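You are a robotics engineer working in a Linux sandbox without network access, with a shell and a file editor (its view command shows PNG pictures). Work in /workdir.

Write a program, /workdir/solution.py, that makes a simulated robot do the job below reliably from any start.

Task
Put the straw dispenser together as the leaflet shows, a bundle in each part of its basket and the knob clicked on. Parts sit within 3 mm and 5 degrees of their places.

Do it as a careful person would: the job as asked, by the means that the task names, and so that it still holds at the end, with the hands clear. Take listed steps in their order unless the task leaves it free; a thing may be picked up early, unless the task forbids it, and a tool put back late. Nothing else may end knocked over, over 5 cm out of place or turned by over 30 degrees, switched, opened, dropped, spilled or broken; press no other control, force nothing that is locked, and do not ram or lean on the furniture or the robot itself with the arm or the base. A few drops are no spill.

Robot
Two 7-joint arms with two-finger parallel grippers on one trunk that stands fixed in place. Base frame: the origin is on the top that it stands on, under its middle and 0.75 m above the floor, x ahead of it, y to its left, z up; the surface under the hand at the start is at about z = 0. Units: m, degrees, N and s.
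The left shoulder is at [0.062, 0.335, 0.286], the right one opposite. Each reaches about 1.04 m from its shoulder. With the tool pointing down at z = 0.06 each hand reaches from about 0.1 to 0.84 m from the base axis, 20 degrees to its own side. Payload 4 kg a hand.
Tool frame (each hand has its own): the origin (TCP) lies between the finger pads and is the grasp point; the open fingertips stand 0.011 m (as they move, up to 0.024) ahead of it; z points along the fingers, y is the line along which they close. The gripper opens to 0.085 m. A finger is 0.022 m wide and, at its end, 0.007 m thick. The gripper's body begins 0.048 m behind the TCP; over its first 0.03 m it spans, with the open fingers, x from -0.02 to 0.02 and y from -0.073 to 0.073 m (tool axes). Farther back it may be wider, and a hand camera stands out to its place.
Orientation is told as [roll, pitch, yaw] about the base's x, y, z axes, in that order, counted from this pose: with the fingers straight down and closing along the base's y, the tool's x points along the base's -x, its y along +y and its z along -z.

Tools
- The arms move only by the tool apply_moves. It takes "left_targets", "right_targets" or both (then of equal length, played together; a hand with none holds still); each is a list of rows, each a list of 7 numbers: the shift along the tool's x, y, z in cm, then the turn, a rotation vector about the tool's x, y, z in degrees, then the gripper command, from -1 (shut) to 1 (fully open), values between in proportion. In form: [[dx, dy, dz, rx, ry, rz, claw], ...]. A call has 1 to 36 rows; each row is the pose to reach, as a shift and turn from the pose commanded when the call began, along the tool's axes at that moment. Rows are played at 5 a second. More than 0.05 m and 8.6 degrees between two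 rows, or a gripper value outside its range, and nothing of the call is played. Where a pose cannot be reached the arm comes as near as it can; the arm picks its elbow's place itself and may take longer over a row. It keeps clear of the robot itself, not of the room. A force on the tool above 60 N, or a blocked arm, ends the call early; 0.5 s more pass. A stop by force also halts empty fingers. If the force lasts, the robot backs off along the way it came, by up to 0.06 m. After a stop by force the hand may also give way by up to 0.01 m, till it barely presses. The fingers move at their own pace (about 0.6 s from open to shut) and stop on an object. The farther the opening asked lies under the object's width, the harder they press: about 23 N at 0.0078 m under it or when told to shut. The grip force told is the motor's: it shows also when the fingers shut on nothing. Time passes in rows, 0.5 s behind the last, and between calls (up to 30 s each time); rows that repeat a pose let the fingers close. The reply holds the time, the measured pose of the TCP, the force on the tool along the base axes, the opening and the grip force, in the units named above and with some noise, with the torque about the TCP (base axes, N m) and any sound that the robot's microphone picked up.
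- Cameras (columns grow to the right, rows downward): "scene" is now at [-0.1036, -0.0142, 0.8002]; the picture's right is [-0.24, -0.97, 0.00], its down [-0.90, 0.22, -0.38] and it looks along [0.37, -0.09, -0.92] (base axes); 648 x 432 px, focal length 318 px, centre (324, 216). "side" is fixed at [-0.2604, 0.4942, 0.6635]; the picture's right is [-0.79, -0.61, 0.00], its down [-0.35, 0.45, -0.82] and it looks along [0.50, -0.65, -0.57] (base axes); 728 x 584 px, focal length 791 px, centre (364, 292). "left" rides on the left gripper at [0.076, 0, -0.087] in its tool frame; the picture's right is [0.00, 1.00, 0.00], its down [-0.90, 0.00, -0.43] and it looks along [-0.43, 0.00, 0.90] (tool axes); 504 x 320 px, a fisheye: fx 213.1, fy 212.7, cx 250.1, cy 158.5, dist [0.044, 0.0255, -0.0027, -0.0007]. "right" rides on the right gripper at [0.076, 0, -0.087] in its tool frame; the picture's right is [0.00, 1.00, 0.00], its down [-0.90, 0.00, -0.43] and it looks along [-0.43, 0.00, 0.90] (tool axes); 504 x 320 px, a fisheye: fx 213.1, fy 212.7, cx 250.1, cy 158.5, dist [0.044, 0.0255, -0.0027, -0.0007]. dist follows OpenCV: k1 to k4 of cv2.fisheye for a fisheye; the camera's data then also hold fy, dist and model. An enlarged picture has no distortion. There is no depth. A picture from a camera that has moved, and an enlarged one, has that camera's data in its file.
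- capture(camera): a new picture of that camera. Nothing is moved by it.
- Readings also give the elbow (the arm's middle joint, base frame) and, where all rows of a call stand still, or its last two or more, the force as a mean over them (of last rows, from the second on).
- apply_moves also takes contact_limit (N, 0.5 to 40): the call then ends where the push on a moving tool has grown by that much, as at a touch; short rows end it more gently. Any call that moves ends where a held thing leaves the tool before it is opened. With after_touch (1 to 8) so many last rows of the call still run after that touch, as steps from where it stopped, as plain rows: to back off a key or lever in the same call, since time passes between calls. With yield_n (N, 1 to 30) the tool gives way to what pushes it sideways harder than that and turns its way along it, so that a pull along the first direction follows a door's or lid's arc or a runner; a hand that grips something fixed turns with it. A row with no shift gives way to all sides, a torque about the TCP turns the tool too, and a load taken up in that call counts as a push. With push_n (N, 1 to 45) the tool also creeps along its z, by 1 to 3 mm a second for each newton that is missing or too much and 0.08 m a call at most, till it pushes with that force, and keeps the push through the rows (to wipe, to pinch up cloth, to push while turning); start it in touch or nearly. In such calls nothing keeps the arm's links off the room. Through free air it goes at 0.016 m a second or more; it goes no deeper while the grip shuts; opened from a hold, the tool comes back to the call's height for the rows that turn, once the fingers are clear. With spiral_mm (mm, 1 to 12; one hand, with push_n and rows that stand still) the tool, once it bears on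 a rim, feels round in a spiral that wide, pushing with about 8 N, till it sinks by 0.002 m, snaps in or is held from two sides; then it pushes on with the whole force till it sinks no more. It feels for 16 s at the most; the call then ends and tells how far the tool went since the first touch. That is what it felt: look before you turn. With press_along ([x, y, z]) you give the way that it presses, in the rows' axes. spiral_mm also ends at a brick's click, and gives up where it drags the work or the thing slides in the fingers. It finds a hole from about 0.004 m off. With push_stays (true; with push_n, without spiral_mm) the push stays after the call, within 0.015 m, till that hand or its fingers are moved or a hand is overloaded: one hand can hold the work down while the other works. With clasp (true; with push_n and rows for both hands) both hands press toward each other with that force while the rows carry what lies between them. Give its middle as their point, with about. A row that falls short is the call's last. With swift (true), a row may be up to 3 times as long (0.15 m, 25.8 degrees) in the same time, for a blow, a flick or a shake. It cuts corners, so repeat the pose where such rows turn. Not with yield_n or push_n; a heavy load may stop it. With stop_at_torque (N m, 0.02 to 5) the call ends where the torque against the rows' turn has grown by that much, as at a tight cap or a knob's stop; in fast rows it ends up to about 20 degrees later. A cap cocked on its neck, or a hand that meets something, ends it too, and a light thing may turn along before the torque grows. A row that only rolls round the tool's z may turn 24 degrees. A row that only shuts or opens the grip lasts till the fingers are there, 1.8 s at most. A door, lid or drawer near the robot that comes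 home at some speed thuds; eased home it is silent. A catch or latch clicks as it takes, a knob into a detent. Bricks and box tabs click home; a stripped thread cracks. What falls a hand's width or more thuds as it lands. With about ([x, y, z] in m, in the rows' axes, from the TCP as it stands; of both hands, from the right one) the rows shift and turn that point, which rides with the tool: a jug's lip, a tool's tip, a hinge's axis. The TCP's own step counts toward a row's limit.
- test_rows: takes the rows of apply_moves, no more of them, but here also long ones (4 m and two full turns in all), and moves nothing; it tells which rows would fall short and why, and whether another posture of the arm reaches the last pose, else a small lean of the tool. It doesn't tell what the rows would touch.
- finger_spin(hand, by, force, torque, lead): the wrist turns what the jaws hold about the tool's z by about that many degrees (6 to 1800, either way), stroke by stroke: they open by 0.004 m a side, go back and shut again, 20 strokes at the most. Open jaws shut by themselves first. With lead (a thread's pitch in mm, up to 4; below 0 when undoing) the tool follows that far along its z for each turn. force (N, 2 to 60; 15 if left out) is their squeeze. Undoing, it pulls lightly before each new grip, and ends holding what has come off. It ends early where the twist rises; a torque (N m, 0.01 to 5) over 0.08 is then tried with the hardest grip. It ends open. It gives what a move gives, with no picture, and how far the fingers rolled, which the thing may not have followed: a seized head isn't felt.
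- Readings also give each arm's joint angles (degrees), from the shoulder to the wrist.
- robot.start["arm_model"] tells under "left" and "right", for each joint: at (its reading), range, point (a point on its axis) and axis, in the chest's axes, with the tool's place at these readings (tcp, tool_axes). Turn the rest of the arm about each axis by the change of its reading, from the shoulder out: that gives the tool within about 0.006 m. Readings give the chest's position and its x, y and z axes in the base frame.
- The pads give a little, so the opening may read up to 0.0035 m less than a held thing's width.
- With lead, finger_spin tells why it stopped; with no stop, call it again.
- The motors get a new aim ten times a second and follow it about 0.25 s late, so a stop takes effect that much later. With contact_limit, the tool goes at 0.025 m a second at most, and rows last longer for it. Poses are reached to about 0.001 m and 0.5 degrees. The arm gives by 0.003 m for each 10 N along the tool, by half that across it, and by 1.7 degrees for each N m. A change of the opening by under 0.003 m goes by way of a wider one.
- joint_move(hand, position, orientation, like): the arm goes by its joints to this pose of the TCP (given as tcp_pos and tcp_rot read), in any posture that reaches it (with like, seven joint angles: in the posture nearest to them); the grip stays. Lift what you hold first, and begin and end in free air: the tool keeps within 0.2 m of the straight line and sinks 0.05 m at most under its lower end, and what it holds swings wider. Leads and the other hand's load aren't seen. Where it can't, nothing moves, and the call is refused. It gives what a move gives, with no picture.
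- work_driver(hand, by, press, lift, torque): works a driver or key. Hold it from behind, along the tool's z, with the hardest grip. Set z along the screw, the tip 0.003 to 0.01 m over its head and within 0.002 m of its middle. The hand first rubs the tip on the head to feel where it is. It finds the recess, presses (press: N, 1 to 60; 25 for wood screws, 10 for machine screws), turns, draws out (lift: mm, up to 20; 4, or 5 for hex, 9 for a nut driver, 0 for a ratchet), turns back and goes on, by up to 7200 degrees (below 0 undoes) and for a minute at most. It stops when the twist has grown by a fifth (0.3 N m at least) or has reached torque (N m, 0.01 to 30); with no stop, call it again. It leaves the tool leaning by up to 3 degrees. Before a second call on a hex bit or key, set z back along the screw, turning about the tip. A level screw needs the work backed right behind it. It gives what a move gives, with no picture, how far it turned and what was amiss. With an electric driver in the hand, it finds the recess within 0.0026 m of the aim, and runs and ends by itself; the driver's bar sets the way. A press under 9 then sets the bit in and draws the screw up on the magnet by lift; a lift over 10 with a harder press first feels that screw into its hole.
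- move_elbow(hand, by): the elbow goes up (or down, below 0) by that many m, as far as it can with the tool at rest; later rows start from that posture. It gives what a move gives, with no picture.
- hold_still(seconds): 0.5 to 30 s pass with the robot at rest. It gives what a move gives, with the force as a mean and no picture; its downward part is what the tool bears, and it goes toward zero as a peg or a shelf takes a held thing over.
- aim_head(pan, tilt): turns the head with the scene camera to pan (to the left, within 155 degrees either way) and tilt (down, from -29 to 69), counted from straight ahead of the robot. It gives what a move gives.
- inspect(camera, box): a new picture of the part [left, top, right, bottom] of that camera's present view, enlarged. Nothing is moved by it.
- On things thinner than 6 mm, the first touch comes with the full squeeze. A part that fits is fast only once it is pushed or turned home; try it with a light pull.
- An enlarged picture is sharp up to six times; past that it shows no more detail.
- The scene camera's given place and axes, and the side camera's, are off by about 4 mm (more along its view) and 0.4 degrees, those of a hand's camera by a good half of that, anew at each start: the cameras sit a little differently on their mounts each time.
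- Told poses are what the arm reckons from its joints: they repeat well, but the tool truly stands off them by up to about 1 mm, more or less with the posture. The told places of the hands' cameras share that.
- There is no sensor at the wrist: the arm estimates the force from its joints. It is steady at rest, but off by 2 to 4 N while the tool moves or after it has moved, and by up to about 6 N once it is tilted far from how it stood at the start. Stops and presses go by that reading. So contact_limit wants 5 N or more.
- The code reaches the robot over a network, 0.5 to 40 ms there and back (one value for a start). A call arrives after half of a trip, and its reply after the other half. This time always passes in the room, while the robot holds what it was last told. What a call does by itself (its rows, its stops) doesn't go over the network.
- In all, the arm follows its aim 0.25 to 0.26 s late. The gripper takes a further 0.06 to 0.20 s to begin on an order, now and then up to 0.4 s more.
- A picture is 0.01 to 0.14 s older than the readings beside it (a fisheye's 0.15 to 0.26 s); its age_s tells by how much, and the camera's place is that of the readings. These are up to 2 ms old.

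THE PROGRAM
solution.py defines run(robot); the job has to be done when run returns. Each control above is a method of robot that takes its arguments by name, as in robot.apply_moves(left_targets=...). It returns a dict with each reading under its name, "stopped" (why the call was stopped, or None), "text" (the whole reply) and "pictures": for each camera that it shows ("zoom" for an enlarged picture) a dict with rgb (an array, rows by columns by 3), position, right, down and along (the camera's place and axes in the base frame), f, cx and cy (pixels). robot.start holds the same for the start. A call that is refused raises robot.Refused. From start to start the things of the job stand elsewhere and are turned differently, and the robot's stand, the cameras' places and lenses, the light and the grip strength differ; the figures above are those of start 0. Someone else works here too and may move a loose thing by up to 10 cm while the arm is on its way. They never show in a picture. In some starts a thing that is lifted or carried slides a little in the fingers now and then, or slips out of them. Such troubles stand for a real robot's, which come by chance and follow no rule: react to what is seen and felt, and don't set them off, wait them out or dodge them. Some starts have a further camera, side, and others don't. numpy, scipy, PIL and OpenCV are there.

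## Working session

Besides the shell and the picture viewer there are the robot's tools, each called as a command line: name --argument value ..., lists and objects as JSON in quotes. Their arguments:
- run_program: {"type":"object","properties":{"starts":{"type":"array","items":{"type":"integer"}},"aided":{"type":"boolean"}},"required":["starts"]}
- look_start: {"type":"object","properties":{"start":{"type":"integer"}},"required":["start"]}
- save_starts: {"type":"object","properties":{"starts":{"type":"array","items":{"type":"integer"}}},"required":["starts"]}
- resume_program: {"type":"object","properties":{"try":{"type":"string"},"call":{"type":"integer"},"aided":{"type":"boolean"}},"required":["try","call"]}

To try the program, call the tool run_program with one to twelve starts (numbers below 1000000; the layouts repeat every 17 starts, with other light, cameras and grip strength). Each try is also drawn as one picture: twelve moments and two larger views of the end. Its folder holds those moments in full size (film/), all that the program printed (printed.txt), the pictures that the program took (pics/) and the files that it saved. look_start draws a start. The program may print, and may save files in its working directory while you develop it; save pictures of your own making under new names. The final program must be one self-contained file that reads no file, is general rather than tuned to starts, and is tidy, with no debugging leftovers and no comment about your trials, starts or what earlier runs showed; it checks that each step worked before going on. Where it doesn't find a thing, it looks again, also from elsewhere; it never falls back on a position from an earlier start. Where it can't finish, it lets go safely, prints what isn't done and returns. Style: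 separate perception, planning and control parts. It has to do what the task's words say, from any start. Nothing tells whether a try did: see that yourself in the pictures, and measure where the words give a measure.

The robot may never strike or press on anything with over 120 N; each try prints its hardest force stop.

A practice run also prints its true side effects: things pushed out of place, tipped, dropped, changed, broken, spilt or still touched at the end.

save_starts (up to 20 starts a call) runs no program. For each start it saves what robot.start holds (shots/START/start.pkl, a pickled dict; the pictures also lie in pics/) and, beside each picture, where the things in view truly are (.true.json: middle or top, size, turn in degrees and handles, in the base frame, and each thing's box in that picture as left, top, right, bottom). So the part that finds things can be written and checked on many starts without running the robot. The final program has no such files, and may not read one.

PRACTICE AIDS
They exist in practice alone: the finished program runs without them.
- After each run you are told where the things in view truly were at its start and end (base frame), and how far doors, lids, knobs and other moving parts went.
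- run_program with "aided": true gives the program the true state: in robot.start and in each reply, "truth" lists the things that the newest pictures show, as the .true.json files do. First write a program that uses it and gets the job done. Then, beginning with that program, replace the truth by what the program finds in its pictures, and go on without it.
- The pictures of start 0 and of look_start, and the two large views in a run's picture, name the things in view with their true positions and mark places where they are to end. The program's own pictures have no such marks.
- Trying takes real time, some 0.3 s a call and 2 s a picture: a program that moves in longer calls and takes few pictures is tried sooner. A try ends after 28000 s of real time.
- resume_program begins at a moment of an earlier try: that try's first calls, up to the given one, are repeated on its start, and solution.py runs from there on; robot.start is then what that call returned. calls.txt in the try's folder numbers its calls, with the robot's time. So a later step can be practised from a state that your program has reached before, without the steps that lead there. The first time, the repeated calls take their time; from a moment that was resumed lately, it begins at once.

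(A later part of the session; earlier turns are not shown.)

```bash
cd /workdir && cat src/50_control.py src/60_job.py
```

```text
# =====================================================================================================
# CONTROL
# =====================================================================================================

PARKING = {'left': (0.27, 0.5, 0.4), 'right': (0.25, -0.58, 0.4)}


class Mishap(Exception):
    """A step did not go as planned."""


class Arm:
    def __init__(self, robot, hand):
        self.robot, self.hand, self.reach = robot, hand, Reach(hand)
        self.opening = 0.085    # as it was last asked for
        self.part = None        # what the fingers hold
        self.held = None        # and its place in the tool frame
        self.parked = False
        self.clicks = 0
        self.read(robot.start)

    def read(self, reply):
        axes = Rotation.from_euler('xyz', reply[f'{self.hand}_tcp_rot'], degrees=True).as_matrix() @ FINGERS_DOWN
        self.pose = Pose(np.array(reply[f'{self.hand}_tcp_pos'], float), axes)
        self.width = reply[f'{self.hand}_gripper_width']
        self.twist = self.reach.side * reply[f'{self.hand}_joint angles'][6]
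        self.clicks += any(sound in reply.get('text', '').partition('heard:')[2] for sound in ('snap', 'click'))

    def skin(self):
        """Points on the hand and on what it holds, in the tool frame."""
        return hand_skin(self.opening) if self.part is None else laden_skin(self.part, self.held)

    def rows(self, poses):
        """The poses as the robot takes them. The turns run on without a jump, also past half a turn."""
        (point, axes), roll, rows = self.pose, np.zeros(3), []
        for pose in poses:
            short = Rotation.from_matrix(axes.T @ pose.axes).as_rotvec(degrees=True)
            roll = min((short, short - 360 * unit(short)), key=lambda way: np.linalg.norm(way - roll))
            rows.append([*(100 * (pose.point - point) @ axes).tolist(), *roll.tolist(), 2 * self.opening / 0.085 - 1])
        return rows

    def call(self, method, **arguments):
        try:
            reply = method(**arguments)
        except self.robot.Refused as refusal:
            raise Mishap(f'the robot refused a move ({refusal})') from None
        self.read(reply)
        if self.part is not None and self.width < self.part.width - 0.004:
            name, self.part.place, self.part = self.part.name, None, None
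            raise Mishap(f'the {name} slipped out of the fingers')
        return reply

    def follow(self, poses, **guard):
        """Plays the poses. With a guard, returns whether it ended the move; other stops are mishaps."""
        self.parked = False
        for first in range(0, len(poses), 20):
            chunk = poses[first:first + 20]
            reply = self.call(self.robot.apply_moves, **{f'{self.hand}_targets': self.rows(chunk)}, **guard)
            if reply['stopped'] and guard:
                return True
            if reply['stopped'] or np.linalg.norm(self.pose.point - chunk[-1].point) > 0.006 or turn_between(self.pose, chunk[-1]) > 3:
                raise Mishap(f'the {self.hand} arm did not get where it should ({reply["stopped"] or "out of reach"})')
        return False

    def move(self, goal, step=0.02):
        self.follow(straight(self.pose, goal, step) + [goal])

    def move_exactly(self, goal):
        for _ in range(3):
            self.move(goal, 0.008)
            if np.linalg.norm(self.pose.point - goal.point) < 0.35 * MM:
                break

    def feel(self, goal, force, step=2 * MM):
        """Moves slowly toward a pose and returns whether it touched something on the way."""
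        return self.follow(straight(self.pose, goal, step), contact_limit=force)

    def open(self, opening):
        self.part, self.opening = None, opening
        self.follow([self.pose] * 2)

    def grip(self, part):
        self.opening = 0.0
        self.follow([self.pose] * 3)
        if abs(self.width - part.width) > 0.0035:
            raise Mishap(f'the fingers did not close on the {part.name}')
        self.part, self.held = part, in_tool(self.pose, part.place)

    def can_follow(self, *legs):
        """Asks the robot, which also knows its own body, whether the arm can go along these lists of poses."""
        stride = max(7, sum(map(len, legs)) // (35 - len(legs)) + 1)
        rows = self.rows([pose for leg in legs for pose in leg[::-stride][::-1]])
        try:
            return 'would fall short' not in self.robot.test_rows(**{f'{self.hand}_targets': rows})['text']
        except self.robot.Refused:
            return True

    def parking_pose(self):
        return self.reach.pose(np.array(PARKING[self.hand]), -UP, float(np.clip(self.twist, -90, 90)))

    def park(self):
        """Takes the arm by its joints to its parking place and into its usual posture. Returns whether it got there."""
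        if self.pose.point[2] < 0.33:
            self.move(shifted(self.pose, (0.335 - self.pose.point[2]) * UP))
        pose = self.parking_pose()
        angles = Rotation.from_matrix(pose.axes @ FINGERS_DOWN).as_euler('xyz', degrees=True)
        try:
            self.read(self.robot.joint_move(hand=self.hand, position=pose.point.tolist(), orientation=angles.tolist(),
                                            like=[float(angle) for angle in self.reach.joints(pose)]))
        except self.robot.Refused:
            pass
        self.parked = np.linalg.norm(self.pose.point - pose.point) < 0.02
        return self.parked


class Cameras:
    def __init__(self, robot):
        self.robot = robot
        self.lenses = robot.start['pictures']
        self.mounts = {camera: np.zeros(6) for camera in ('scene', *HANDS)}

    def enlarge(self, camera, low, high):
        size = self.lenses[camera]['rgb'].shape[1::-1]
        corners = np.clip([*np.floor(low), *np.ceil(high)], 0, size * 2)
        return self.robot.inspect(camera=camera, box=[int(c) for c in corners])['pictures']['zoom']

    def lower(self, view, by):
        """Notes that the camera of a view sat lower than was thought."""
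        self.mounts[view.camera][:3] -= view.told_axes @ (by * UP)
        view.correct(self.mounts[view.camera])

    def overview(self):
        """The work area as the head sees it, pieced together from four enlargements."""
        whole = View('scene', self.robot.capture(camera='scene')['pictures']['scene'])
        pixels = whole.pixels(np.concatenate([grid(*WORK_AREA, [0.0]), [[WORK_AREA[0][1], 0, 0.16]]]))
        middle, half = (pixels.min(axis=0) + pixels.max(axis=0)) / 2, np.ptp(pixels, axis=0) / 2
        tile = max(half[0] / 3, half[1] / 2) * np.array([3, 2]) + [6, 4]
        lows = [middle - [3, 2] - corner * (tile - [6, 4]) for corner in grid([0, 1], [0, 1])]
        return View('scene', stitch([self.enlarge('scene', low, low + tile) for low in lows]), self.mounts['scene'])

    def wide(self, hand):
        """What a hand's camera sees above the fingers."""
        lens = self.lenses[hand]
        low, high = np.array([[-0.65, -0.75], [0.65, 0.26]]) * lens['f'] + [lens['cx'], lens['cy']]
        return View(hand, self.enlarge(hand, low, high), self.mounts[hand])

    def close_up(self, arm, shape, place, margin=0.012):
        lens = self.lenses[arm.hand]
        local = ((shape.skin(place, 0.01) - arm.pose.point) @ arm.pose.axes - CAMERA_ON_TOOL) @ CAMERA_AXES_ON_TOOL.T
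        matrix = np.array([[lens['f'], 0, lens['cx']], [0, lens['f'], lens['cy']], [0, 0, 1]], float)
        pixels = cv2.fisheye.projectPoints(local[None], np.zeros(3), np.zeros(3), matrix, np.array(lens['dist'], float))[0][0]
        half = max(np.ptp(pixels, axis=0).max() / 2 + margin * lens['f'] / local[:, 2].mean(), 36)
        middle = (pixels.min(axis=0) + pixels.max(axis=0)) / 2
        return View(arm.hand, self.enlarge(arm.hand, middle - half, middle + half), self.mounts[arm.hand])


# =====================================================================================================
# THE JOB
# =====================================================================================================

ATTEMPTS = 7
STATIONS = ({'left': (0.27, 0.17), 'right': (0.27, -0.08)}, {'left': (0.2, -0.12), 'right': (0.2, 0.14)},
            {'left': (0.36, 0.3), 'right': (0.36, -0.28)})
ABOVE = [np.zeros(3)]
ASIDE = [0.4 * heading(azimuth) for azimuth in range(0, 360, 45)]
AIMS = [np.zeros(3), *(0.8 * MM * heading(a) for a in (0, 180, 90, 270)), *(1.6 * MM * heading(a) for a in (45, 225, 135, 315))]
RECOGNISED = 0.3    # the least likeness at which a close view is believed


class Job:
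    def __init__(self, robot):
        self.robot = robot
        self.parts = parts_in_order()
        self.room = Room(self.parts)
        self.planner = Planner(self.room)
        self.cameras = Cameras(robot)
        self.arms = {hand: Arm(robot, hand) for hand in HANDS}
        self.surveys = 0
        self.surveyed = False   # whether the last survey can still be trusted
        self.fruitless = 0      # surveys in a row that did not lead to the part
        self.letdowns = []      # (shape, point) where a survey showed a part that then was not to be had
        self.empty = []         # the middles of the basket's empty compartments

    def run(self):
        for part in self.parts:
            if not self.complete(part):
                print('Not done: ' + ', '.join(other.name for other in self.parts if not other.seated))
                break
        else:
            print('The dispenser is together.')
        for arm in self.arms.values():
            self.withdraw(arm)

    def complete(self, part):
        """One step of the leaflet, taken up afresh after each mishap."""
        shunned, touched = [], False
        for _ in range(ATTEMPTS):
            try:
                if not self.surveyed or part.place is None:
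                    self.survey()
                if touched and self.check(self.hand_for(self.room.foot.base + JAR_TOP * UP), part):
                    return True
                self.fetch(part, shunned)
                touched = True
                self.insert(self.arm_out())
                if self.check(self.arm_out(), part):
                    return True
                print(f'The {part.name} is not in its place yet.')
            except Mishap as mishap:
                print(f'{part.name}: {mishap}.')
                self.surveyed = False
                for arm in self.arms.values():
                    self.withdraw(arm)
        return False

    # ---- Getting about

    def arm_out(self):
        return next((arm for arm in self.arms.values() if not arm.parked), None)

    def bring_out(self, hand):
        for arm in self.arms.values():
            if arm.hand != hand:
                self.park(arm)
        return self.arms[hand]

    def park(self, arm):
        """Takes an arm aside, clear of the other one and of the pictures."""
        if not arm.parked and not arm.park():
            self.travel(arm, arm.parking_pose())
            arm.park()
            arm.parked = True

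    def route(self, arm, goal):
        return self.planner.route(arm.hand, arm.pose, arm.twist, goal, arm.skin(), arm.part, CRUISE if arm.part is None else 0)

    def travel(self, arm, goal):
        route = self.route(arm, goal)
        if route is None:
            raise Mishap(f'there is no free way for the {arm.hand} hand')
        arm.follow(route + [goal] * 2)

    def approach(self, arm, ways, before, what):
        """Takes the best of the (cost, pose) that the arm can get to, and goes to the pose before it."""
        for _, pose in islice(ways, 16):
            route = self.route(arm, before(pose))
            if route is not None and arm.can_follow(route, [pose]):
                arm.follow(route + [before(pose)] * 2)
                return pose
        raise Mishap(f'the {arm.hand} hand finds no way to {what}')

    def withdraw(self, arm):
        """Puts down what the hand holds and parks it. What fails on the way is passed over."""
        def lower_and_let_go():
            if arm.part is not None:
                arm.feel(shifted(arm.pose, -arm.pose.point[2] * UP), 6, 4 * MM)
                self.let_go(arm)

        def rise():
            if not arm.parked and arm.pose.point[2] < CRUISE:
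                arm.open(max(arm.opening, min(arm.width + 0.015, 0.085)))
                arm.move(backed_off(arm.pose))

        for step in (lambda: arm.part is None or self.set_down(arm), lower_and_let_go, rise, lambda: self.park(arm)):
            try:
                step()
            except Mishap as mishap:
                print(f'While withdrawing: {mishap}.')

    # ---- Looking

    def survey(self):
        """Looks the whole counter over with the head and both hands, and finds all that is not yet in place."""
        for arm in self.arms.values():
            self.park(arm)
        if self.surveys == 0:
            self.robot.aim_head(pan=0, tilt=66)
        self.robot.hold_still(seconds=0.5)
        views = [self.cameras.overview()]
        for hand, arm in self.arms.items():
            twists = np.array([100, 0, -100, -100, 80]) * (1 if arm.twist > 0 else -1)
            for twist, height in zip(twists, (0.33, 0.33, 0.33, 0.21, 0.21)[:3 if self.surveys else 5]):
                station = np.array([*STATIONS[self.fruitless % len(STATIONS)][hand], height])
                self.travel(self.bring_out(hand), arm.reach.pose(station, -UP, twist))
                views.append(self.cameras.wide(hand))
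        if self.surveys == 0:
            self.cameras.mounts.update(calibrate(views))
        self.surveys += 1
        self.take_stock(views)
        self.surveyed = True

    def take_stock(self, views):
        def trust(shape, points):
            letdowns = sum(np.linalg.norm(points - point, axis=-1) < 0.015 for other, point in self.letdowns if other is shape)
            return ~self.room.taken(points, with_block=shape is not BUNDLE) * 0.6 ** letdowns

        self.room.furnish(find_board(views), find_leaflet(views))
        self.room.foot = None
        for part in self.parts:
            part.place = None
        feet = search(FOOT, (), views, partial(trust, FOOT))
        if not feet:
            self.fruitless += 1
            raise Mishap('the foot is not to be seen')
        self.move_dispenser(FOOT.middle(feet[0]))
        for shape in (JAR, BASKET, BUNDLE, LID, KNOB):
            loose = [part for part in self.parts if part.shape is shape and not part.seated]
            if loose:
                for part, place in zip(loose, search(shape, loose[0].tilts, views, partial(trust, shape), len(loose))):
                    part.place = place
        self.room.set_clutter(clutter_heights(views, partial(self.room.taken, margin=0.012)))

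    def move_dispenser(self, point):
        """Notes where the dispenser's axis stands, with the parts that are in it."""
        self.room.foot = upright([point[0], point[1], self.room.ground(point)])
        for part in self.parts:
            if part.seated:
                part.place = None if part.shape is BUNDLE else upright(self.room.foot.base + part.seat * UP)

    def look(self, arm, shape, place, slopes, margin=0.012):
        """A close view of a place, from above or aside."""
        ways = self.planner.viewpoint(arm.hand, arm.pose, shape.middle(place), slopes, arm.skin(), arm.part)
        self.approach(arm, ways, lambda pose: pose, 'look at it')
        return self.cameras.close_up(arm, shape, place, margin)

    def hand_for(self, point):
        """The arm that best reaches down on a point and, less so, on the dispenser."""
        def cost(arm):
            strains = [arm.reach.strain(arm.reach.pose(np.array([p[0], p[1], z]), -UP, 0))
                       for p, z in ((point, point[2]), (point, 0.25), (self.room.foot.base, 0.15), (self.room.foot.base, 0.3))]
            return np.minimum(strains, [2, 4, 0.5, 0.5]).sum() + 0.1 * arm.parked
        return self.bring_out(min(self.arms.values(), key=cost).hand)

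    def examine(self, part):
        """Finds a loose part's exact place from close by."""
        shape = part.shape
        convincing = max((0.36 if shape in (JAR, BUNDLE) else 0.5) - 0.04 * self.fruitless, RECOGNISED)
        self.letdowns.append((shape, shape.middle(part.place)))
        self.fruitless += 1
        arm = self.hand_for(shape.middle(part.place))
        views = [self.look(arm, shape, part.place, slopes) for slopes in (ABOVE, ASIDE)]
        place, score = pin_down(shape, part.tilts, views, part.place)
        if score > convincing and 40 < angle_between(place.axis, UP) < 140 and shape in (JAR, KNOB):
            ends = unit(place.axis * [1, 1, 0])
            views += [self.look(arm, shape, place, [side * slope * ends for slope in (0.55, 0.4)]) for side in (1, -1)]
            place, score = pin_down(shape, part.tilts, views, place)
        if score < convincing:
            raise Mishap('it is not where it was seen')
        sunk = shape.resting(place.axis, self.room.ground(place.base)) - shape.middle(place)[2]
        part.place = Place(place.base + np.clip(sunk, -3 * MM, 3 * MM) * UP, place.axis)

    def landmark(self):
        """The topmost round edge of the dispenser as it now stands, as (shape, place)."""
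        seated = [part.shape for part in self.parts if part.seated]
        shape, height = (LID, LID_SEAT) if LID in seated else (JAR_RIM, JAR_TOP - JAR_RIM.height) if seated else (FOOT, 0.0)
        return shape, upright(self.room.foot.base + height * UP)

    def sight_dispenser(self, arm):
        """Finds the dispenser's axis from straight above, and returns the view."""
        for _ in range(3):
            shape, guess = self.landmark()
            view = self.look(arm, shape, guess, ABOVE)
            place, _ = fit(shape, [view], guess, 3 * MM * np.eye(3)[:2], blur=3 * MM, finest=MM, rounds=8)
            place, score = fit(shape, [view], place, 0.6 * MM * np.eye(3), blur=0.8 * MM, finest=shape.detail)
            if score > RECOGNISED and apart(place.base, guess.base) < 0.006:
                self.move_dispenser(place.base)
                self.cameras.lower(view, np.clip(place.base[2] - guess.base[2], -2.5 * MM, 2.5 * MM))
                return view
            self.seek_dispenser(arm)
        raise Mishap('the dispenser is not to be seen from close by')

    def seek_dispenser(self, arm):
        """Looks round for a dispenser that has been moved."""
        views = [self.cameras.wide(arm.hand)]
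        self.look(arm, FOOT, self.room.foot, ASIDE)
        views += [self.cameras.wide(arm.hand), self.cameras.overview()]
        feet = search(FOOT, (), views, lambda points: np.linalg.norm(points - self.room.foot.base, axis=-1) < 0.16)
        if not feet:
            raise Mishap('the dispenser is not where it was')
        self.move_dispenser(FOOT.middle(feet[0]))

    def dispenser_is_there(self, arm):
        shape, guess = self.landmark()
        place, score = fit(shape, [self.cameras.close_up(arm, shape, guess)], guess, MM * np.eye(3)[:2], blur=1.5 * MM, rounds=8)
        return score > 0.15 and apart(place.base, guess.base) < 3 * MM

    def read_basket(self, view):
        """Notes the empty compartments from a view from above. Returns the places of bundles that stand too high."""
        foot, red = self.room.foot.base, np.float32(view.red())
        dividers, _ = divider_azimuth(view, foot + BASKET_RIM * UP)
        self.empty, raised = [], []
        for azimuth in dividers + np.array([60, 180, 300]):
            middle = foot + BUNDLE_RING * heading(azimuth)
            wedge = [[foot + STRAW_TOP * UP + radius * MM * heading(azimuth + aside) for radius in range(9, 21)] for aside in range(-35, 36, 5)]
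            top, score = find_straw_ends(view, middle + STRAW_TOP * UP)
            if view.sample(red, np.array(wedge)).mean() < 0.25:
                self.empty.append(middle)
            elif score > 0.4 and top[2] > foot[2] + STRAW_TOP + 0.015:
                self.empty.append(middle)
                raised.append(upright(top - BUNDLE.height * UP))
        return raised

    def see_held(self, arm):
        shape, guess = arm.part.shape, in_room(arm.pose, arm.held)
        place, score = find_held(shape, self.cameras.close_up(arm, shape, guess, 0.02), guess, arm.pose)
        if score > 0.2:
            arm.held = in_tool(arm.pose, place)

    # ---- Handling

    def seats(self, part):
        return [point + part.seat * UP for point in (self.empty if part.shape is BUNDLE else [self.room.foot.base])]

    def fetch(self, part, shunned):
        """Gets a part into a hand that can put it in, if need be by standing it up on the counter first."""
        for _ in range(4):
            if part.place is None:
                self.fruitless += 1
                raise Mishap('it is not to be seen')
            self.examine(part)
            plan = self.choose(part, shunned)
            shunned.append(plan)
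            self.pick(self.arms[plan.hand], part, plan.grasp)
            self.letdowns, self.fruitless = [], 0
            if plan.direct:
                return
            self.set_down(self.arms[plan.hand])
        raise Mishap('it could not be stood up')

    def choose(self, part, shunned):
        """The best plan that the arm can follow both to the part and on from there."""
        for plan in islice(self.planner.plans(part, self.seats(part), self.arm_out().hand, shunned), 40):
            arm, before = self.bring_out(plan.hand), backed_off(plan.grasp)
            arm.opening = part.opening
            held = in_tool(plan.grasp, part.place)
            over = self.planner.hover_pose(part, held, plan.delivery) if plan.direct else shifted(plan.delivery, 0.035 * UP)
            there = self.route(arm, before)
            onward = self.planner.route(arm.hand, before, arm.reach.twist(before), over, laden_skin(part, held), part, 0)
            if there and onward and arm.can_follow(there, [plan.grasp], [before], onward, [plan.delivery]):
                return plan
        raise Mishap('no hand can take it where it is')

    def pick(self, arm, part, grasp):
        shape = part.shape
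        self.travel(arm, backed_off(grasp))
        across = grasp.axes.T[:2]
        place, score = fit(shape, [self.cameras.close_up(arm, shape, part.place)], part.place, MM * across, blur=1.5 * MM, finest=shape.detail)
        shift = place.base - part.place.base
        if score < 0.8 * RECOGNISED or np.linalg.norm(shift) > 0.004:
            raise Mishap('it has been moved')
        part.place, grasp = place, shifted(grasp, shift * [1, 1, 0])
        arm.move(backed_off(grasp, 0.9 * APPROACH))
        if arm.feel(grasp, 9, 4 * MM):
            raise Mishap('the fingers met something on the way in')
        arm.move_exactly(grasp)
        arm.grip(part)
        arm.move(backed_off(arm.pose), 0.012)

    def let_go(self, arm, opening=None):
        part = arm.part
        part.place = in_room(arm.pose, arm.held)
        arm.open(opening or part.opening)
        arm.move(backed_off(arm.pose), 0.012)

    def set_down(self, arm):
        part = arm.part
        spots = self.planner.rests(part, self.seats(part))
        ways = self.planner.set_downs(arm.hand, part, arm.held, spots, arm.pose)
        pose = self.approach(arm, ways, lambda pose: shifted(pose, 0.035 * UP), 'put it down')
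        planned = in_room(pose, arm.held)
        self.see_held(arm)
        axes = swing(pose.axes @ arm.held.axis, planned.axis) @ pose.axes
        pose = Pose(part.shape.middle(planned) - axes @ part.shape.middle(arm.held), axes)
        arm.move(shifted(pose, 0.012 * UP), 0.01)
        arm.feel(shifted(pose, -2 * MM * UP), 5, 1.5 * MM)
        self.let_go(arm)

    def insert(self, arm):
        """Puts the held part into the dispenser. Where it meets a rim, the aim is shifted a little."""
        part = arm.part
        seat, pose = self.bring_over(arm)
        for aim in AIMS:
            self.see_held(arm)
            pose = self.planner.release_pose(part, arm.held, seat + aim, swing(pose.axes @ arm.held.axis, UP) @ pose.axes)
            arm.move_exactly(self.planner.hover_pose(part, arm.held, pose, 5 * MM))
            if self.push_home(arm, part, pose):
                self.let_go(arm, 0.028 if part.shape is BUNDLE else None)
                return
            arm.move(self.planner.hover_pose(part, arm.held, pose), 0.01)
            if not self.dispenser_is_there(arm):
                seat, pose = self.bring_over(arm)
        raise Mishap('it does not go in')

    def bring_over(self, arm):
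        """Carries the held part to just above the dispenser. Returns its seat and the tool's pose there."""
        part = arm.part
        for _ in range(3):
            view = self.sight_dispenser(arm)
            if part.shape is BUNDLE:
                self.read_basket(view)
            self.see_held(arm)
            ways = self.planner.insertions(arm.hand, part, arm.held, self.seats(part), arm.pose)
            pose = self.approach(arm, ways, partial(self.planner.hover_pose, part, arm.held), 'put it in')
            if self.dispenser_is_there(arm):
                break
        return min(self.seats(part), key=partial(apart, in_room(pose, arm.held).base)), pose

    @staticmethod
    def push_home(arm, part, pose):
        """Lowers the part to its seat by touch. Returns whether it got there and, for the knob, clicked."""
        def short_by():
            return arm.pose.point[2] - pose.point[2]

        if part.shape is BUNDLE:
            return not arm.feel(pose, 6, 2.5 * MM) or short_by() < 3 * MM
        clicks, beyond = arm.clicks, shifted(pose, -8 * MM * UP)
        touched = arm.feel(beyond, 6)
        if part.shape is not KNOB:
            return touched and -6 * MM < short_by() < 3 * MM
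        if touched and arm.clicks == clicks and short_by() < 6 * MM:
            arm.feel(beyond, 16, MM)
        return arm.clicks > clicks

    def check(self, arm, part):
        """Looks whether a part sits in its place. One that is found there askew can be taken up again."""
        shape, seat = part.shape, upright(self.room.foot.base + part.seat * UP)
        if shape is BUNDLE:
            raised = self.read_basket(self.sight_dispenser(arm))
            part.seated = 3 - len(self.empty) > sum(other.seated for other in self.parts if other.shape is BUNDLE)
            if raised:
                part.place = raised[0]
        else:
            views = [self.look(arm, shape, seat, slopes) for slopes in (ABOVE, ASIDE)]
            place, score = pin_down(shape, (), views, seat)
            part.seated = score > 0.25 and np.linalg.norm(place.base - seat.base) < 4 * MM and angle_between(place.axis, UP) < 4
            if score > RECOGNISED and not part.seated:
                part.place = place
            if shape is BASKET and part.seated:
                self.read_basket(views[0])
        self.move_dispenser(self.room.foot.base)
        return part.seated


def run(robot):
    Job(robot).run()
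```

```bash
cd /workdir && cat src/00_head.py src/10_view.py src/20_shape.py
```

```text
"""Puts the straw dispenser together: jar into foot, basket into jar, three bundles, lid, knob.

The file has four parts. PERCEPTION fits models of the parts to the edges in pictures and maps what
else stands about. PLANNING picks hands, grasps and free paths. CONTROL drives the arms and cameras.
THE JOB strings these together, checks each step and repeats it where it did not work.
Lengths are in metres and angles in degrees, unless a name says otherwise.
"""
import copy
import heapq
from collections import namedtuple
from dataclasses import dataclass
from functools import cached_property, lru_cache, partial
from itertools import islice, product

import cv2
import numpy as np
from scipy import ndimage
from scipy.optimize import least_squares
from scipy.spatial.transform import Rotation

MM = 0.001
UP = np.array([0.0, 0.0, 1.0])
HANDS = ('left', 'right')

Place = namedtuple('Place', 'base axis')    # of a part: the middle of its underside, and its own "up"
Pose = namedtuple('Pose', 'point axes')     # of a tool: the TCP, and its x, y and z as columns


def unit(v):
    return v / np.maximum(np.linalg.norm(v, axis=-1, keepdims=True), 1e-12)


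def turn(rotation_vector):
    return Rotation.from_rotvec(rotation_vector, degrees=True).as_matrix()


def angle_between(a, b):
    return np.degrees(np.arccos(np.clip(np.dot(a, b), -1.0, 1.0)))


def heading(azimuth, tilt=90.0):
    """The unit vector that leans by tilt from the vertical toward the azimuth."""
    a, t = np.radians([azimuth, tilt])
    return np.array([np.sin(t) * np.cos(a), np.sin(t) * np.sin(a), np.cos(t)])


def axes_around(axis):
    """Right-handed axes, as columns, of which the last is the given one."""
    x = unit(np.cross([0.0, 1.0, 0.0] if abs(axis[1]) < 0.9 else [1.0, 0.0, 0.0], axis))
    return np.column_stack([x, np.cross(axis, x), axis])


def grid(*ranges):
    return np.stack(np.meshgrid(*ranges, indexing='ij'), axis=-1).reshape(-1, len(ranges))


def apart(a, b):
    """The distance between two points as seen from above."""
    return float(np.hypot(a[0] - b[0], a[1] - b[1]))


# =====================================================================================================
# PERCEPTION
# =====================================================================================================

WORK_AREA = ((-0.08, 0.54), (-0.42, 0.48))      # where the parts are looked for: x and y
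CAMERA_ON_TOOL = np.array([0.076, 0.0, -0.087])
CAMERA_AXES_ON_TOOL = np.array([[0.0, 1.0, 0.0], [-0.9036, 0.0, -0.4285], [-0.4285, 0.0, 0.9036]])

ABOVE_FINGERS = 0.11        # a hand camera's picture shows no finger above this slope below its axis


class View:
    """An undistorted picture with its camera. The mount error is a shift and a turn in camera axes."""

    def __init__(self, camera, picture, mount_error=np.zeros(6)):
        self.camera = camera
        self.rgb = np.asarray(picture['rgb'])
        self.focal = float(picture['f'])
        self.centre = np.array([picture['cx'], picture['cy']], float) - 0.5
        self.told_origin = np.asarray(picture['position'], float)
        self.told_axes = Rotation.from_matrix([picture[k] for k in ('right', 'down', 'along')]).as_matrix()
        self.correct(mount_error)
        self.edge_fields = {}

    def correct(self, mount_error):
        self.origin = self.told_origin + mount_error[:3] @ self.told_axes
        self.axes = turn(mount_error[3:]) @ self.told_axes

    def shifted(self, shift):
        other = copy.copy(self)
        other.origin = self.origin + shift
        return other

    def pixels(self, points):
        local = (points - self.origin) @ self.axes.T
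        return self.centre + self.focal * local[..., :2] / np.maximum(local[..., 2:], 1e-3)

    def on_level(self, pixels, height=0.0):
        """Where the rays through these pixels meet a level plane."""
        slopes = (pixels - self.centre) / self.focal
        rays = np.concatenate([slopes, np.ones_like(slopes[..., :1])], axis=-1) @ self.axes
        return self.origin + rays * (height - self.origin[2]) / np.minimum(rays[..., 2:], -1e-3)

    def shows(self, points, above_fingers=False, margin=0.005):
        pixels = self.pixels(points)
        rows, columns = self.rgb.shape[:2]
        if above_fingers and self.camera in HANDS:
            rows = min(rows, self.centre[1] + ABOVE_FINGERS * self.focal)
        return np.all(np.abs(pixels / [columns, rows] - 0.5) < 0.5 - margin, axis=-1)

    def support(self, points, tangents, channel, blur):
        """For rows of points, how well the picture has an edge along each tangent, and which are in view."""
        local, along = (points - np.float32(self.origin)) @ np.float32(self.axes.T), tangents @ np.float32(self.axes.T)
        depth = np.maximum(local[..., 2], 1e-3)
        x, y = local[..., 0] / depth, local[..., 1] / depth
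        dx, dy = along[..., 0] - x * along[..., 2], along[..., 1] - y * along[..., 2]
        columns, rows = x * self.focal + float(self.centre[0]), y * self.focal + float(self.centre[1])
        field = self.edge_field(channel, blur * self.focal / float(depth[:, 0].mean()))
        edge = cv2.remap(field, columns, rows, cv2.INTER_LINEAR)
        seen = (columns > 0) & (rows > 0) & (columns < field.shape[1] - 1) & (rows < field.shape[0] - 1)
        return (edge[..., 0] * (dy * dy - dx * dx) - edge[..., 1] * 2 * dx * dy) / (dx * dx + dy * dy + 1e-9), seen

    def sample(self, image, points):
        """The values of an image of this view's size at a two-dimensional array of points."""
        return cv2.remap(image, self.pixels(points).astype(np.float32), None, cv2.INTER_LINEAR)

    def red(self):
        red, green, blue = cv2.split(cv2.GaussianBlur(self.rgb.astype(np.float32), (0, 0), 0.8))
        return red - 2 * green + blue > 0.1 * (red + green + blue + 30)

    def edge_field(self, channel, blur):
        """Edges, blurred by so many pixels, as (cos, sin) of twice their normal's angle: 1 on a clear edge."""
        level = int(round(2 * np.log2(max(blur, 1.0))))
        if (channel, level) not in self.edge_fields:
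            sigma = 2 ** (level / 2)
            if channel == 'red':
                field = doubled_gradient(np.float32(self.red())[..., None], sigma)
                field /= np.sqrt(np.linalg.norm(field, axis=2, keepdims=True)) + 1e-9
            else:
                field = cv2.GaussianBlur(self.thin_edges, (0, 0), sigma)
            field *= np.float32(2.5 * sigma)
            self.edge_fields[channel, level] = field / np.maximum(1, np.linalg.norm(field, axis=2, keepdims=True))
        return self.edge_fields[channel, level]

    @cached_property
    def thin_edges(self):
        """Edges one pixel wide. All that stand out from the picture's grain count alike."""
        field = doubled_gradient(self.rgb.astype(np.float32), 1.2)
        energy = np.linalg.norm(field, axis=2) + 1e-9
        normal = 0.5 * np.arctan2(field[..., 1], field[..., 0])
        rows, columns = np.indices(energy.shape, dtype=np.float32)
        ahead, behind = (cv2.remap(energy, columns + s * np.cos(normal), rows + s * np.sin(normal), cv2.INTER_LINEAR)
                         for s in (1, -1))
        grain = max(5 * np.percentile(energy[self.rgb.any(axis=2)], 40), 0.2)
        weight = ((energy >= ahead) & (energy > behind)) * energy / (energy ** 2 + grain ** 2)
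        return np.float32(field * (weight * np.maximum(np.abs(np.cos(normal)), np.abs(np.sin(normal))))[..., None])


def doubled_gradient(image, sigma):
    """The squared gradient as a vector of twice its angle, so that both senses of an edge are alike."""
    dx, dy = (ndimage.gaussian_filter(image, (sigma, sigma, 0), order=order) for order in ((0, 1, 0), (1, 0, 0)))
    return np.stack([(dx * dx - dy * dy).mean(axis=2), (2 * dx * dy).mean(axis=2)], axis=2)


def stitch(pictures):
    """Joins enlargements that were taken from one place into one picture."""
    focal = float(np.mean([p['f'] for p in pictures]))
    corners = np.array([(np.array([[0, 0], p['rgb'].shape[1::-1]]) - [p['cx'], p['cy']]) / p['f'] for p in pictures])
    low, high = corners[:, 0].min(axis=0) * focal, corners[:, 1].max(axis=0) * focal
    size = tuple(int(v) for v in high - low)
    total, weights = np.zeros(size[::-1] + (3,), np.float32), np.zeros(size[::-1], np.float32)
    for picture, (corner, _) in zip(pictures, corners):
        scale = focal / picture['f']
        warp = np.column_stack([scale * np.eye(2), corner * focal - low + 0.5 * (scale - 1)])
        inner = np.pad(np.ones(np.subtract(picture['rgb'].shape[:2], 4), np.uint8), 2)
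        weight = cv2.warpAffine(cv2.distanceTransform(inner, cv2.DIST_L1, 3) ** 2, warp, size)
        total += cv2.warpAffine(picture['rgb'].astype(np.float32), warp, size, flags=cv2.INTER_CUBIC) * weight[..., None]
        weights += weight
    rgb = np.clip(total / np.maximum(weights, 1e-6)[..., None], 0, 255).astype(np.uint8)
    return dict(pictures[0], rgb=rgb[4:-4, 4:-4], f=focal, cx=-low[0] - 4, cy=-low[1] - 4)


# ---- The counter top: it calibrates the cameras, and shows where there is room ------------------------

def level_grid(step, height=0.0, margin=0.0):
    xs, ys = (np.arange(low - margin, high + margin, step) for low, high in WORK_AREA)
    return grid(xs, ys, [height]).reshape(len(xs), len(ys), 3)


def ground_masks(view):
    """The pixels that look like the counter top, and those that look like the wooden board."""
    smooth = cv2.medianBlur(view.rgb, 5).astype(np.float32) + 4
    points = level_grid(0.01)
    colours = view.sample(smooth, points)[view.shows(points, above_fingers=True)]
    plain = colours[np.ptp(colours, axis=1) < 0.3 * colours.max(axis=1)]
    if len(plain) < 20:
        return np.zeros(smooth.shape[:2], bool), np.zeros(smooth.shape[:2], bool)
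    dark = plain[plain.sum(axis=1) < 1.45 * np.percentile(plain.sum(axis=1), 25)]
    red, green, blue = cv2.split(np.log(smooth / np.median(dark, axis=0)))
    counter = (green < 0.52) & (green > -1.0) & (np.abs(red - green) < 0.14) & (np.abs(blue - green) < 0.17)
    wood = (red - green > 0.14) & (red - green < 0.6) & (green - blue > 0.18) & (green > -0.4)
    return counter, wood


def counter_texture(view, step):
    """The grain of the counter as seen from straight above, and where this view shows it."""
    points = level_grid(step)
    grey = cv2.GaussianBlur(np.log(view.rgb.astype(np.float32).mean(axis=2) + 10), (0, 0), 0.8)
    flat = view.sample(grey, points)
    valid = view.shows(points, above_fingers=True) & (view.sample(np.float32(ground_masks(view)[0]), points) > 0.5)
    valid = ndimage.binary_erosion(ndimage.binary_closing(valid, iterations=3), iterations=6)
    return (cv2.GaussianBlur(flat, (0, 0), 1.0) - cv2.GaussianBlur(flat, (0, 0), 5.0)) * valid, valid


def match_texture(first, second, reach, half=20):
    """Cells of the first texture with the places, in cells, where the second has the same grain."""
    both = ndimage.uniform_filter(np.float32(first[1] & second[1]), 2 * half) > 0.9
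    edge = half + reach + 1
    for i, j in grid(*(np.arange(edge, n - edge, 30) for n in both.shape)):
        if not both[i, j]:
            continue
        patch = first[0][i - half:i + half + 1, j - half:j + half + 1]
        around = second[0][i - half - reach:i + half + reach + 1, j - half - reach:j + half + reach + 1]
        likeness = cv2.matchTemplate(around, patch, cv2.TM_CCOEFF_NORMED)
        a, b = np.unravel_index(likeness.argmax(), likeness.shape)
        if likeness[a, b] > 0.6 and 0 < min(a, b) and max(a, b) < 2 * reach:
            lines = np.array([likeness[a - 1:a + 2, b], likeness[a, b - 1:b + 2]])
            fine = 0.5 * (lines[:, 0] - lines[:, 2]) / np.minimum(lines @ [1, -2, 1], -1e-6)
            yield (i, j), np.array([i + a, j + b]) - reach + fine


def calibrate(views):
    """Finds how each camera sits on its mount, such that all views agree on the counter's grain."""
    cameras = sorted({view.camera for view in views})
    spread = np.array([[2.5 * MM] * 3 + [0.25] * 3 if c in HANDS else [5 * MM] * 3 + [0.4] * 3 for c in cameras])
    posture = np.array([0.3 * MM] * 3 + [0.04] * 3)
    corner = np.array([WORK_AREA[0][0], WORK_AREA[1][0]])

    def apply(x):
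        mounts = dict(zip(cameras, x[:spread.size].reshape(-1, 6) * spread))
        for view, own in zip(views, x[spread.size:].reshape(-1, 6)):
            view.correct(mounts[view.camera] + own * posture)
        return mounts

    def misfit(x):
        apply(x)
        gaps = np.concatenate([(a.on_level(at_a) - b.on_level(at_b))[:, :2] for a, b, at_a, at_b in pairs]) / MM
        squares = np.sum(gaps ** 2, axis=1, keepdims=True) + 1e-9
        return np.concatenate([(gaps * np.sqrt(np.log1p(squares / 0.3) / squares)).ravel(), x])

    x = np.zeros(spread.size + 6 * len(views))
    for reach in (20, 4):
        textures = [counter_texture(view, MM) for view in views]
        pairs = []
        for i, j in zip(*np.triu_indices(len(views), 1)):
            cells = np.array(list(match_texture(textures[i], textures[j], reach)))
            if len(cells):
                points = np.pad(corner + cells * MM, [(0, 0), (0, 0), (0, 1)])
                pairs.append((views[i], views[j], views[i].pixels(points[:, 0]), views[j].pixels(points[:, 1])))
        if pairs:
            x = least_squares(misfit, x, max_nfev=25, ftol=1e-4).x
    return apply(x)


# ---- The parts: solids of revolution, fitted to the edges in pictures ---------------------------------

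class Shape:
    """The profile goes round the section as (radius, height, crease), in mm. The crease tells how well
    that circle shows where it is not on the outline."""
    CELL, RIM, POINTS = 0.25 * MM, 0.03, 160

    def __init__(self, profile, outline=1.0, clear=False, channel='colour', blank=(0, 0)):
        self.corners = np.array(profile, float)[:, :2] * MM
        self.creases = np.array(profile, float)[:, 2]
        self.radius, self.height = self.corners.max(axis=0)
        self.outline, self.clear, self.channel, self.blank = outline, clear, channel, np.array(blank) * MM
        self.detail = (0.7 if channel == 'red' else 0.25) * MM      # how closely the profile suits the real edges
        self.contours = {}
        section = np.zeros(np.int32([self.height + 2 * self.RIM, self.radius + self.RIM] / np.float64(self.CELL)), np.uint8)
        cv2.fillPoly(section, [np.int32(np.round((self.corners + [0, self.RIM]) / self.CELL))], 1)
        self.distances = self.CELL * (ndimage.distance_transform_edt(1 - section) - ndimage.distance_transform_edt(section))

    def middle(self, place):
        return place.base + 0.5 * self.height * place.axis

    def top(self, place):
        return place.base + self.height * place.axis

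    def distance(self, place, points):
        """How far the points lie outside the part, up to about RIM."""
        height = (points - place.base) @ place.axis
        radius = np.sqrt(np.maximum(np.sum((points - place.base) ** 2, axis=-1) - height ** 2, 0))
        cells = [np.clip(v / self.CELL + 0.5, 0, n - 1).astype(int)
                 for v, n in zip((height + self.RIM, radius), self.distances.shape)]
        return self.distances[tuple(cells)]

    def resting(self, axis, ground):
        """The height of the part's middle when it rests on level ground with this axis."""
        across = np.sqrt(max(1 - axis[2] ** 2, 0))
        return ground + np.max(self.corners[:, 0] * across - (self.corners[:, 1] - self.height / 2) * axis[2])

    def skin(self, place, step=6 * MM):
        """Points all over the part's surface."""
        rings = [a + (b - a) * s for a, b in zip(self.corners, np.roll(self.corners, -1, axis=0))
                 for s in np.arange(0, 1, step / max(np.linalg.norm(b - a), step))]
        local = [[r * np.cos(a), r * np.sin(a), z] for r, z in rings
                 for a in np.linspace(0, 2 * np.pi, 1 + int(2 * np.pi * r / step), endpoint=False)]
        return place.base + np.array(local) @ axes_around(place.axis).T

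    def contour(self, slant, octave):
        """Points and tangents of the edges seen by a camera in the part's own x-z plane."""
        if (slant, octave) not in self.contours:
            eye = 2.0 ** (octave / 4) * heading(0, slant) + [0, 0, self.height / 2]
            points, tangents, weights = map(np.concatenate, zip(*self.circles(eye), *self.flanks(eye)))
            rays = unit(eye - points)
            weights = weights * np.linalg.norm(np.cross(rays, tangents), axis=1)
            weights[(points[:, 2] > self.blank[0]) & (points[:, 2] < self.blank[1])] = 0
            if not self.clear:
                steps = np.geomspace(0.5 * MM, np.hypot(self.height, 2 * self.radius), 50)[:, None, None]
                hidden = self.distance(Place(np.zeros(3), UP), points + steps * rays).min(axis=0) < -2.5 * self.CELL
                weights[hidden] = 0
            chosen = np.searchsorted(np.cumsum(weights), (np.arange(self.POINTS) + 0.5) / self.POINTS * weights.sum())
            self.contours[slant, octave] = np.float32([points[chosen], tangents[chosen]])
        return self.contours[slant, octave]

    def circles(self, eye, count=120):
        angles = (np.arange(count) + 0.5) * 2 * np.pi / count
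        outward = np.column_stack([np.cos(angles), np.sin(angles), np.zeros(count)])
        sides = self.corners - np.roll(self.corners, 1, axis=0)
        for (radius, height), crease, before, after in zip(self.corners, self.creases, sides, np.roll(sides, -1, axis=0)):
            points = radius * outward + height * UP
            facing = [np.sum((eye - points) * (rise * outward - run * UP), axis=1) > 0 for run, rise in (before, after)]
            weights = np.maximum(crease, self.outline * (facing[0] != facing[1]) * (not self.clear))
            yield points, np.cross(UP, outward), weights * 2 * np.pi * radius / count

    def flanks(self, eye, count=30):
        shares = (np.arange(count)[:, None] + 0.5) / count
        for (r0, z0), (r1, z1) in zip(self.corners, np.roll(self.corners, -1, axis=0)):
            if z1 > z0 and max(r0, r1) > 0:
                cosine = (r0 + (eye[2] - z0) * (r1 - r0) / (z1 - z0)) / max(eye[0], 1e-6)
                for sine in np.sqrt(1 - cosine ** 2) * np.array([1, -1]) if abs(cosine) < 1 else ():
                    start, end = np.array([[r0 * cosine, r0 * sine, z0], [r1 * cosine, r1 * sine, z1]])
                    yield (start + shares * (end - start), np.tile(unit(end - start), (count, 1)),
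                           np.full(count, self.outline * np.linalg.norm(end - start) / count))

    def edges(self, eye, middles, axes, stride=1):
        """The contours for many places at once, in the base frame."""
        toward = eye - middles
        distance = np.linalg.norm(toward, axis=1)
        slants = np.degrees(np.arccos(np.clip(np.sum(toward * axes, axis=1) / distance, -1, 1)))
        keys = np.round(slants / 2).astype(int) * 100 + np.round(4 * np.log2(distance)).astype(int) + 50
        kinds, index = np.unique(keys, return_inverse=True)
        local = np.array([self.contour(2 * (k // 100), k % 100 - 50)[:, ::stride] for k in kinds])[index]
        y = unit(np.cross(axes, toward) + 1e-9)
        frames = np.float32(np.stack([np.cross(y, axes), y, axes], axis=1))
        return np.float32(middles - 0.5 * self.height * axes)[:, None] + local[:, 0] @ frames, local[:, 1] @ frames


def likeness(shape, views, middles, axes, blur, stride=1):
    """For each place, the share of the shape's edges that the views show: 1 at best, about 0 by chance."""
    total, count = np.zeros(len(middles)), np.zeros(len(middles))
    for view in views:
        near = np.flatnonzero(view.shows(middles, margin=-0.3))
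        for batch in np.array_split(near, 1 + len(near) // 4000) if len(near) else ():
            points, tangents = shape.edges(view.origin, middles[batch], axes[batch], stride)
            support, seen = view.support(points, tangents, shape.channel, blur)
            total[batch] += support.mean(axis=1)
            count[batch] += seen.mean(axis=1)
    return total / np.maximum(count, 0.7 * min(len(views), 2))


def climb(score, spread, blurs, samples=80):
    """Seeks the offsets, of about this spread, with the best score, while the blur is made finer."""
    random = np.random.default_rng(0)
    spread = np.asarray(spread, float)
    mean, cover = np.zeros(len(spread)), np.eye(len(spread))
    ranks = np.log(samples / 5 + 0.5) - np.log(np.arange(1, samples // 5 + 1))
    for blur in blurs:
        steps = random.standard_normal((samples // 2, len(spread))) @ np.linalg.cholesky(cover).T
        steps = np.concatenate([steps, -steps])
        best = steps[np.argsort(-score((mean + steps) * spread, blur))[:len(ranks)]]
        mean = mean + ranks @ best / ranks.sum()
        cover = 0.25 * cover + 0.75 * (best.T * ranks) @ best / ranks.sum() + 1e-9 * np.eye(len(spread))
    return mean * spread, float(score(mean[None] * spread, blurs[-1])[0])


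def fit(shape, views, place, shifts, turns=(), blur=2 * MM, finest=0.3 * MM, rounds=14):
    """Shifts and turns a shape about its middle to suit the views. Shifts and turns are vectors that
    give both a freedom and its likely size. Returns the place and its likeness."""
    shifts, turns = np.reshape(shifts, (-1, 3)), np.reshape(turns, (-1, 3))

    def moved(offsets):
        swing = Rotation.from_rotvec(offsets[:, len(shifts):] @ turns, degrees=True)
        return shape.middle(place) + offsets[:, :len(shifts)] @ shifts, swing.apply(place.axis)

    offsets, score = climb(lambda x, b: likeness(shape, views, *moved(x), b, 2 if b > 1.5 * finest else 1),
                           np.ones(len(shifts) + len(turns)), np.maximum(np.geomspace(blur, finest / 2, rounds), finest))
    (middle,), (axis,) = moved(offsets[None])
    return Place(middle - 0.5 * shape.height * axis, axis), score


FOOT = Shape([(0, 0, 0), (50, 0, 0.2), (50, 8, 1), (30.5, 22, 1), (28.5, 20, 0.3), (28.5, 8, 0.5), (0, 8, 0)],
             outline=0.25)
JAR = Shape([(0, 0, 0), (28, 0, 0.5), (28, 118, 1), (25.8, 118, 1), (25, 116, 0), (25, 4, 1), (0, 4, 0)], clear=True)
BASKET = Shape([(0, 0, 0), (24.5, 0, 0.1), (24.5, 36, 1), (23, 36, 1), (23, 2, 0), (3, 2, 0), (3, 150.5, 0),
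                (1.8, 152, 1), (0, 152, 0)], outline=0.6)
BUNDLE = Shape([(0, 0, 0), (7.9, 0, 0), (7.9, 39, 1), (7.9, 63, 1), (7.9, 102, 0), (0, 102, 0)],
               channel='red', blank=(39.1, 62.9))
LID = Shape([(3.6, 0, 1), (24.5, 0, 0.3), (24.5, 6, 0), (28, 6, 0.2), (28, 14, 1), (18, 19.5, 0), (3.6, 21.7, 2)],
            outline=0.3)
KNOB = Shape([(0, 12, 0), (3, 12, 0), (3, 2, 0), (4.5, 0, 1), (8.8, 0, 1), (12, 4, 0.1), (12, 16.2, 0.1), (9, 22, 1),
              (0, 22.7, 0)])
JAR_RIM = Shape([(28, 0, 0), (28, 2, 1), (25.8, 2, 1), (25, 0, 0)], outline=0, clear=True)
```

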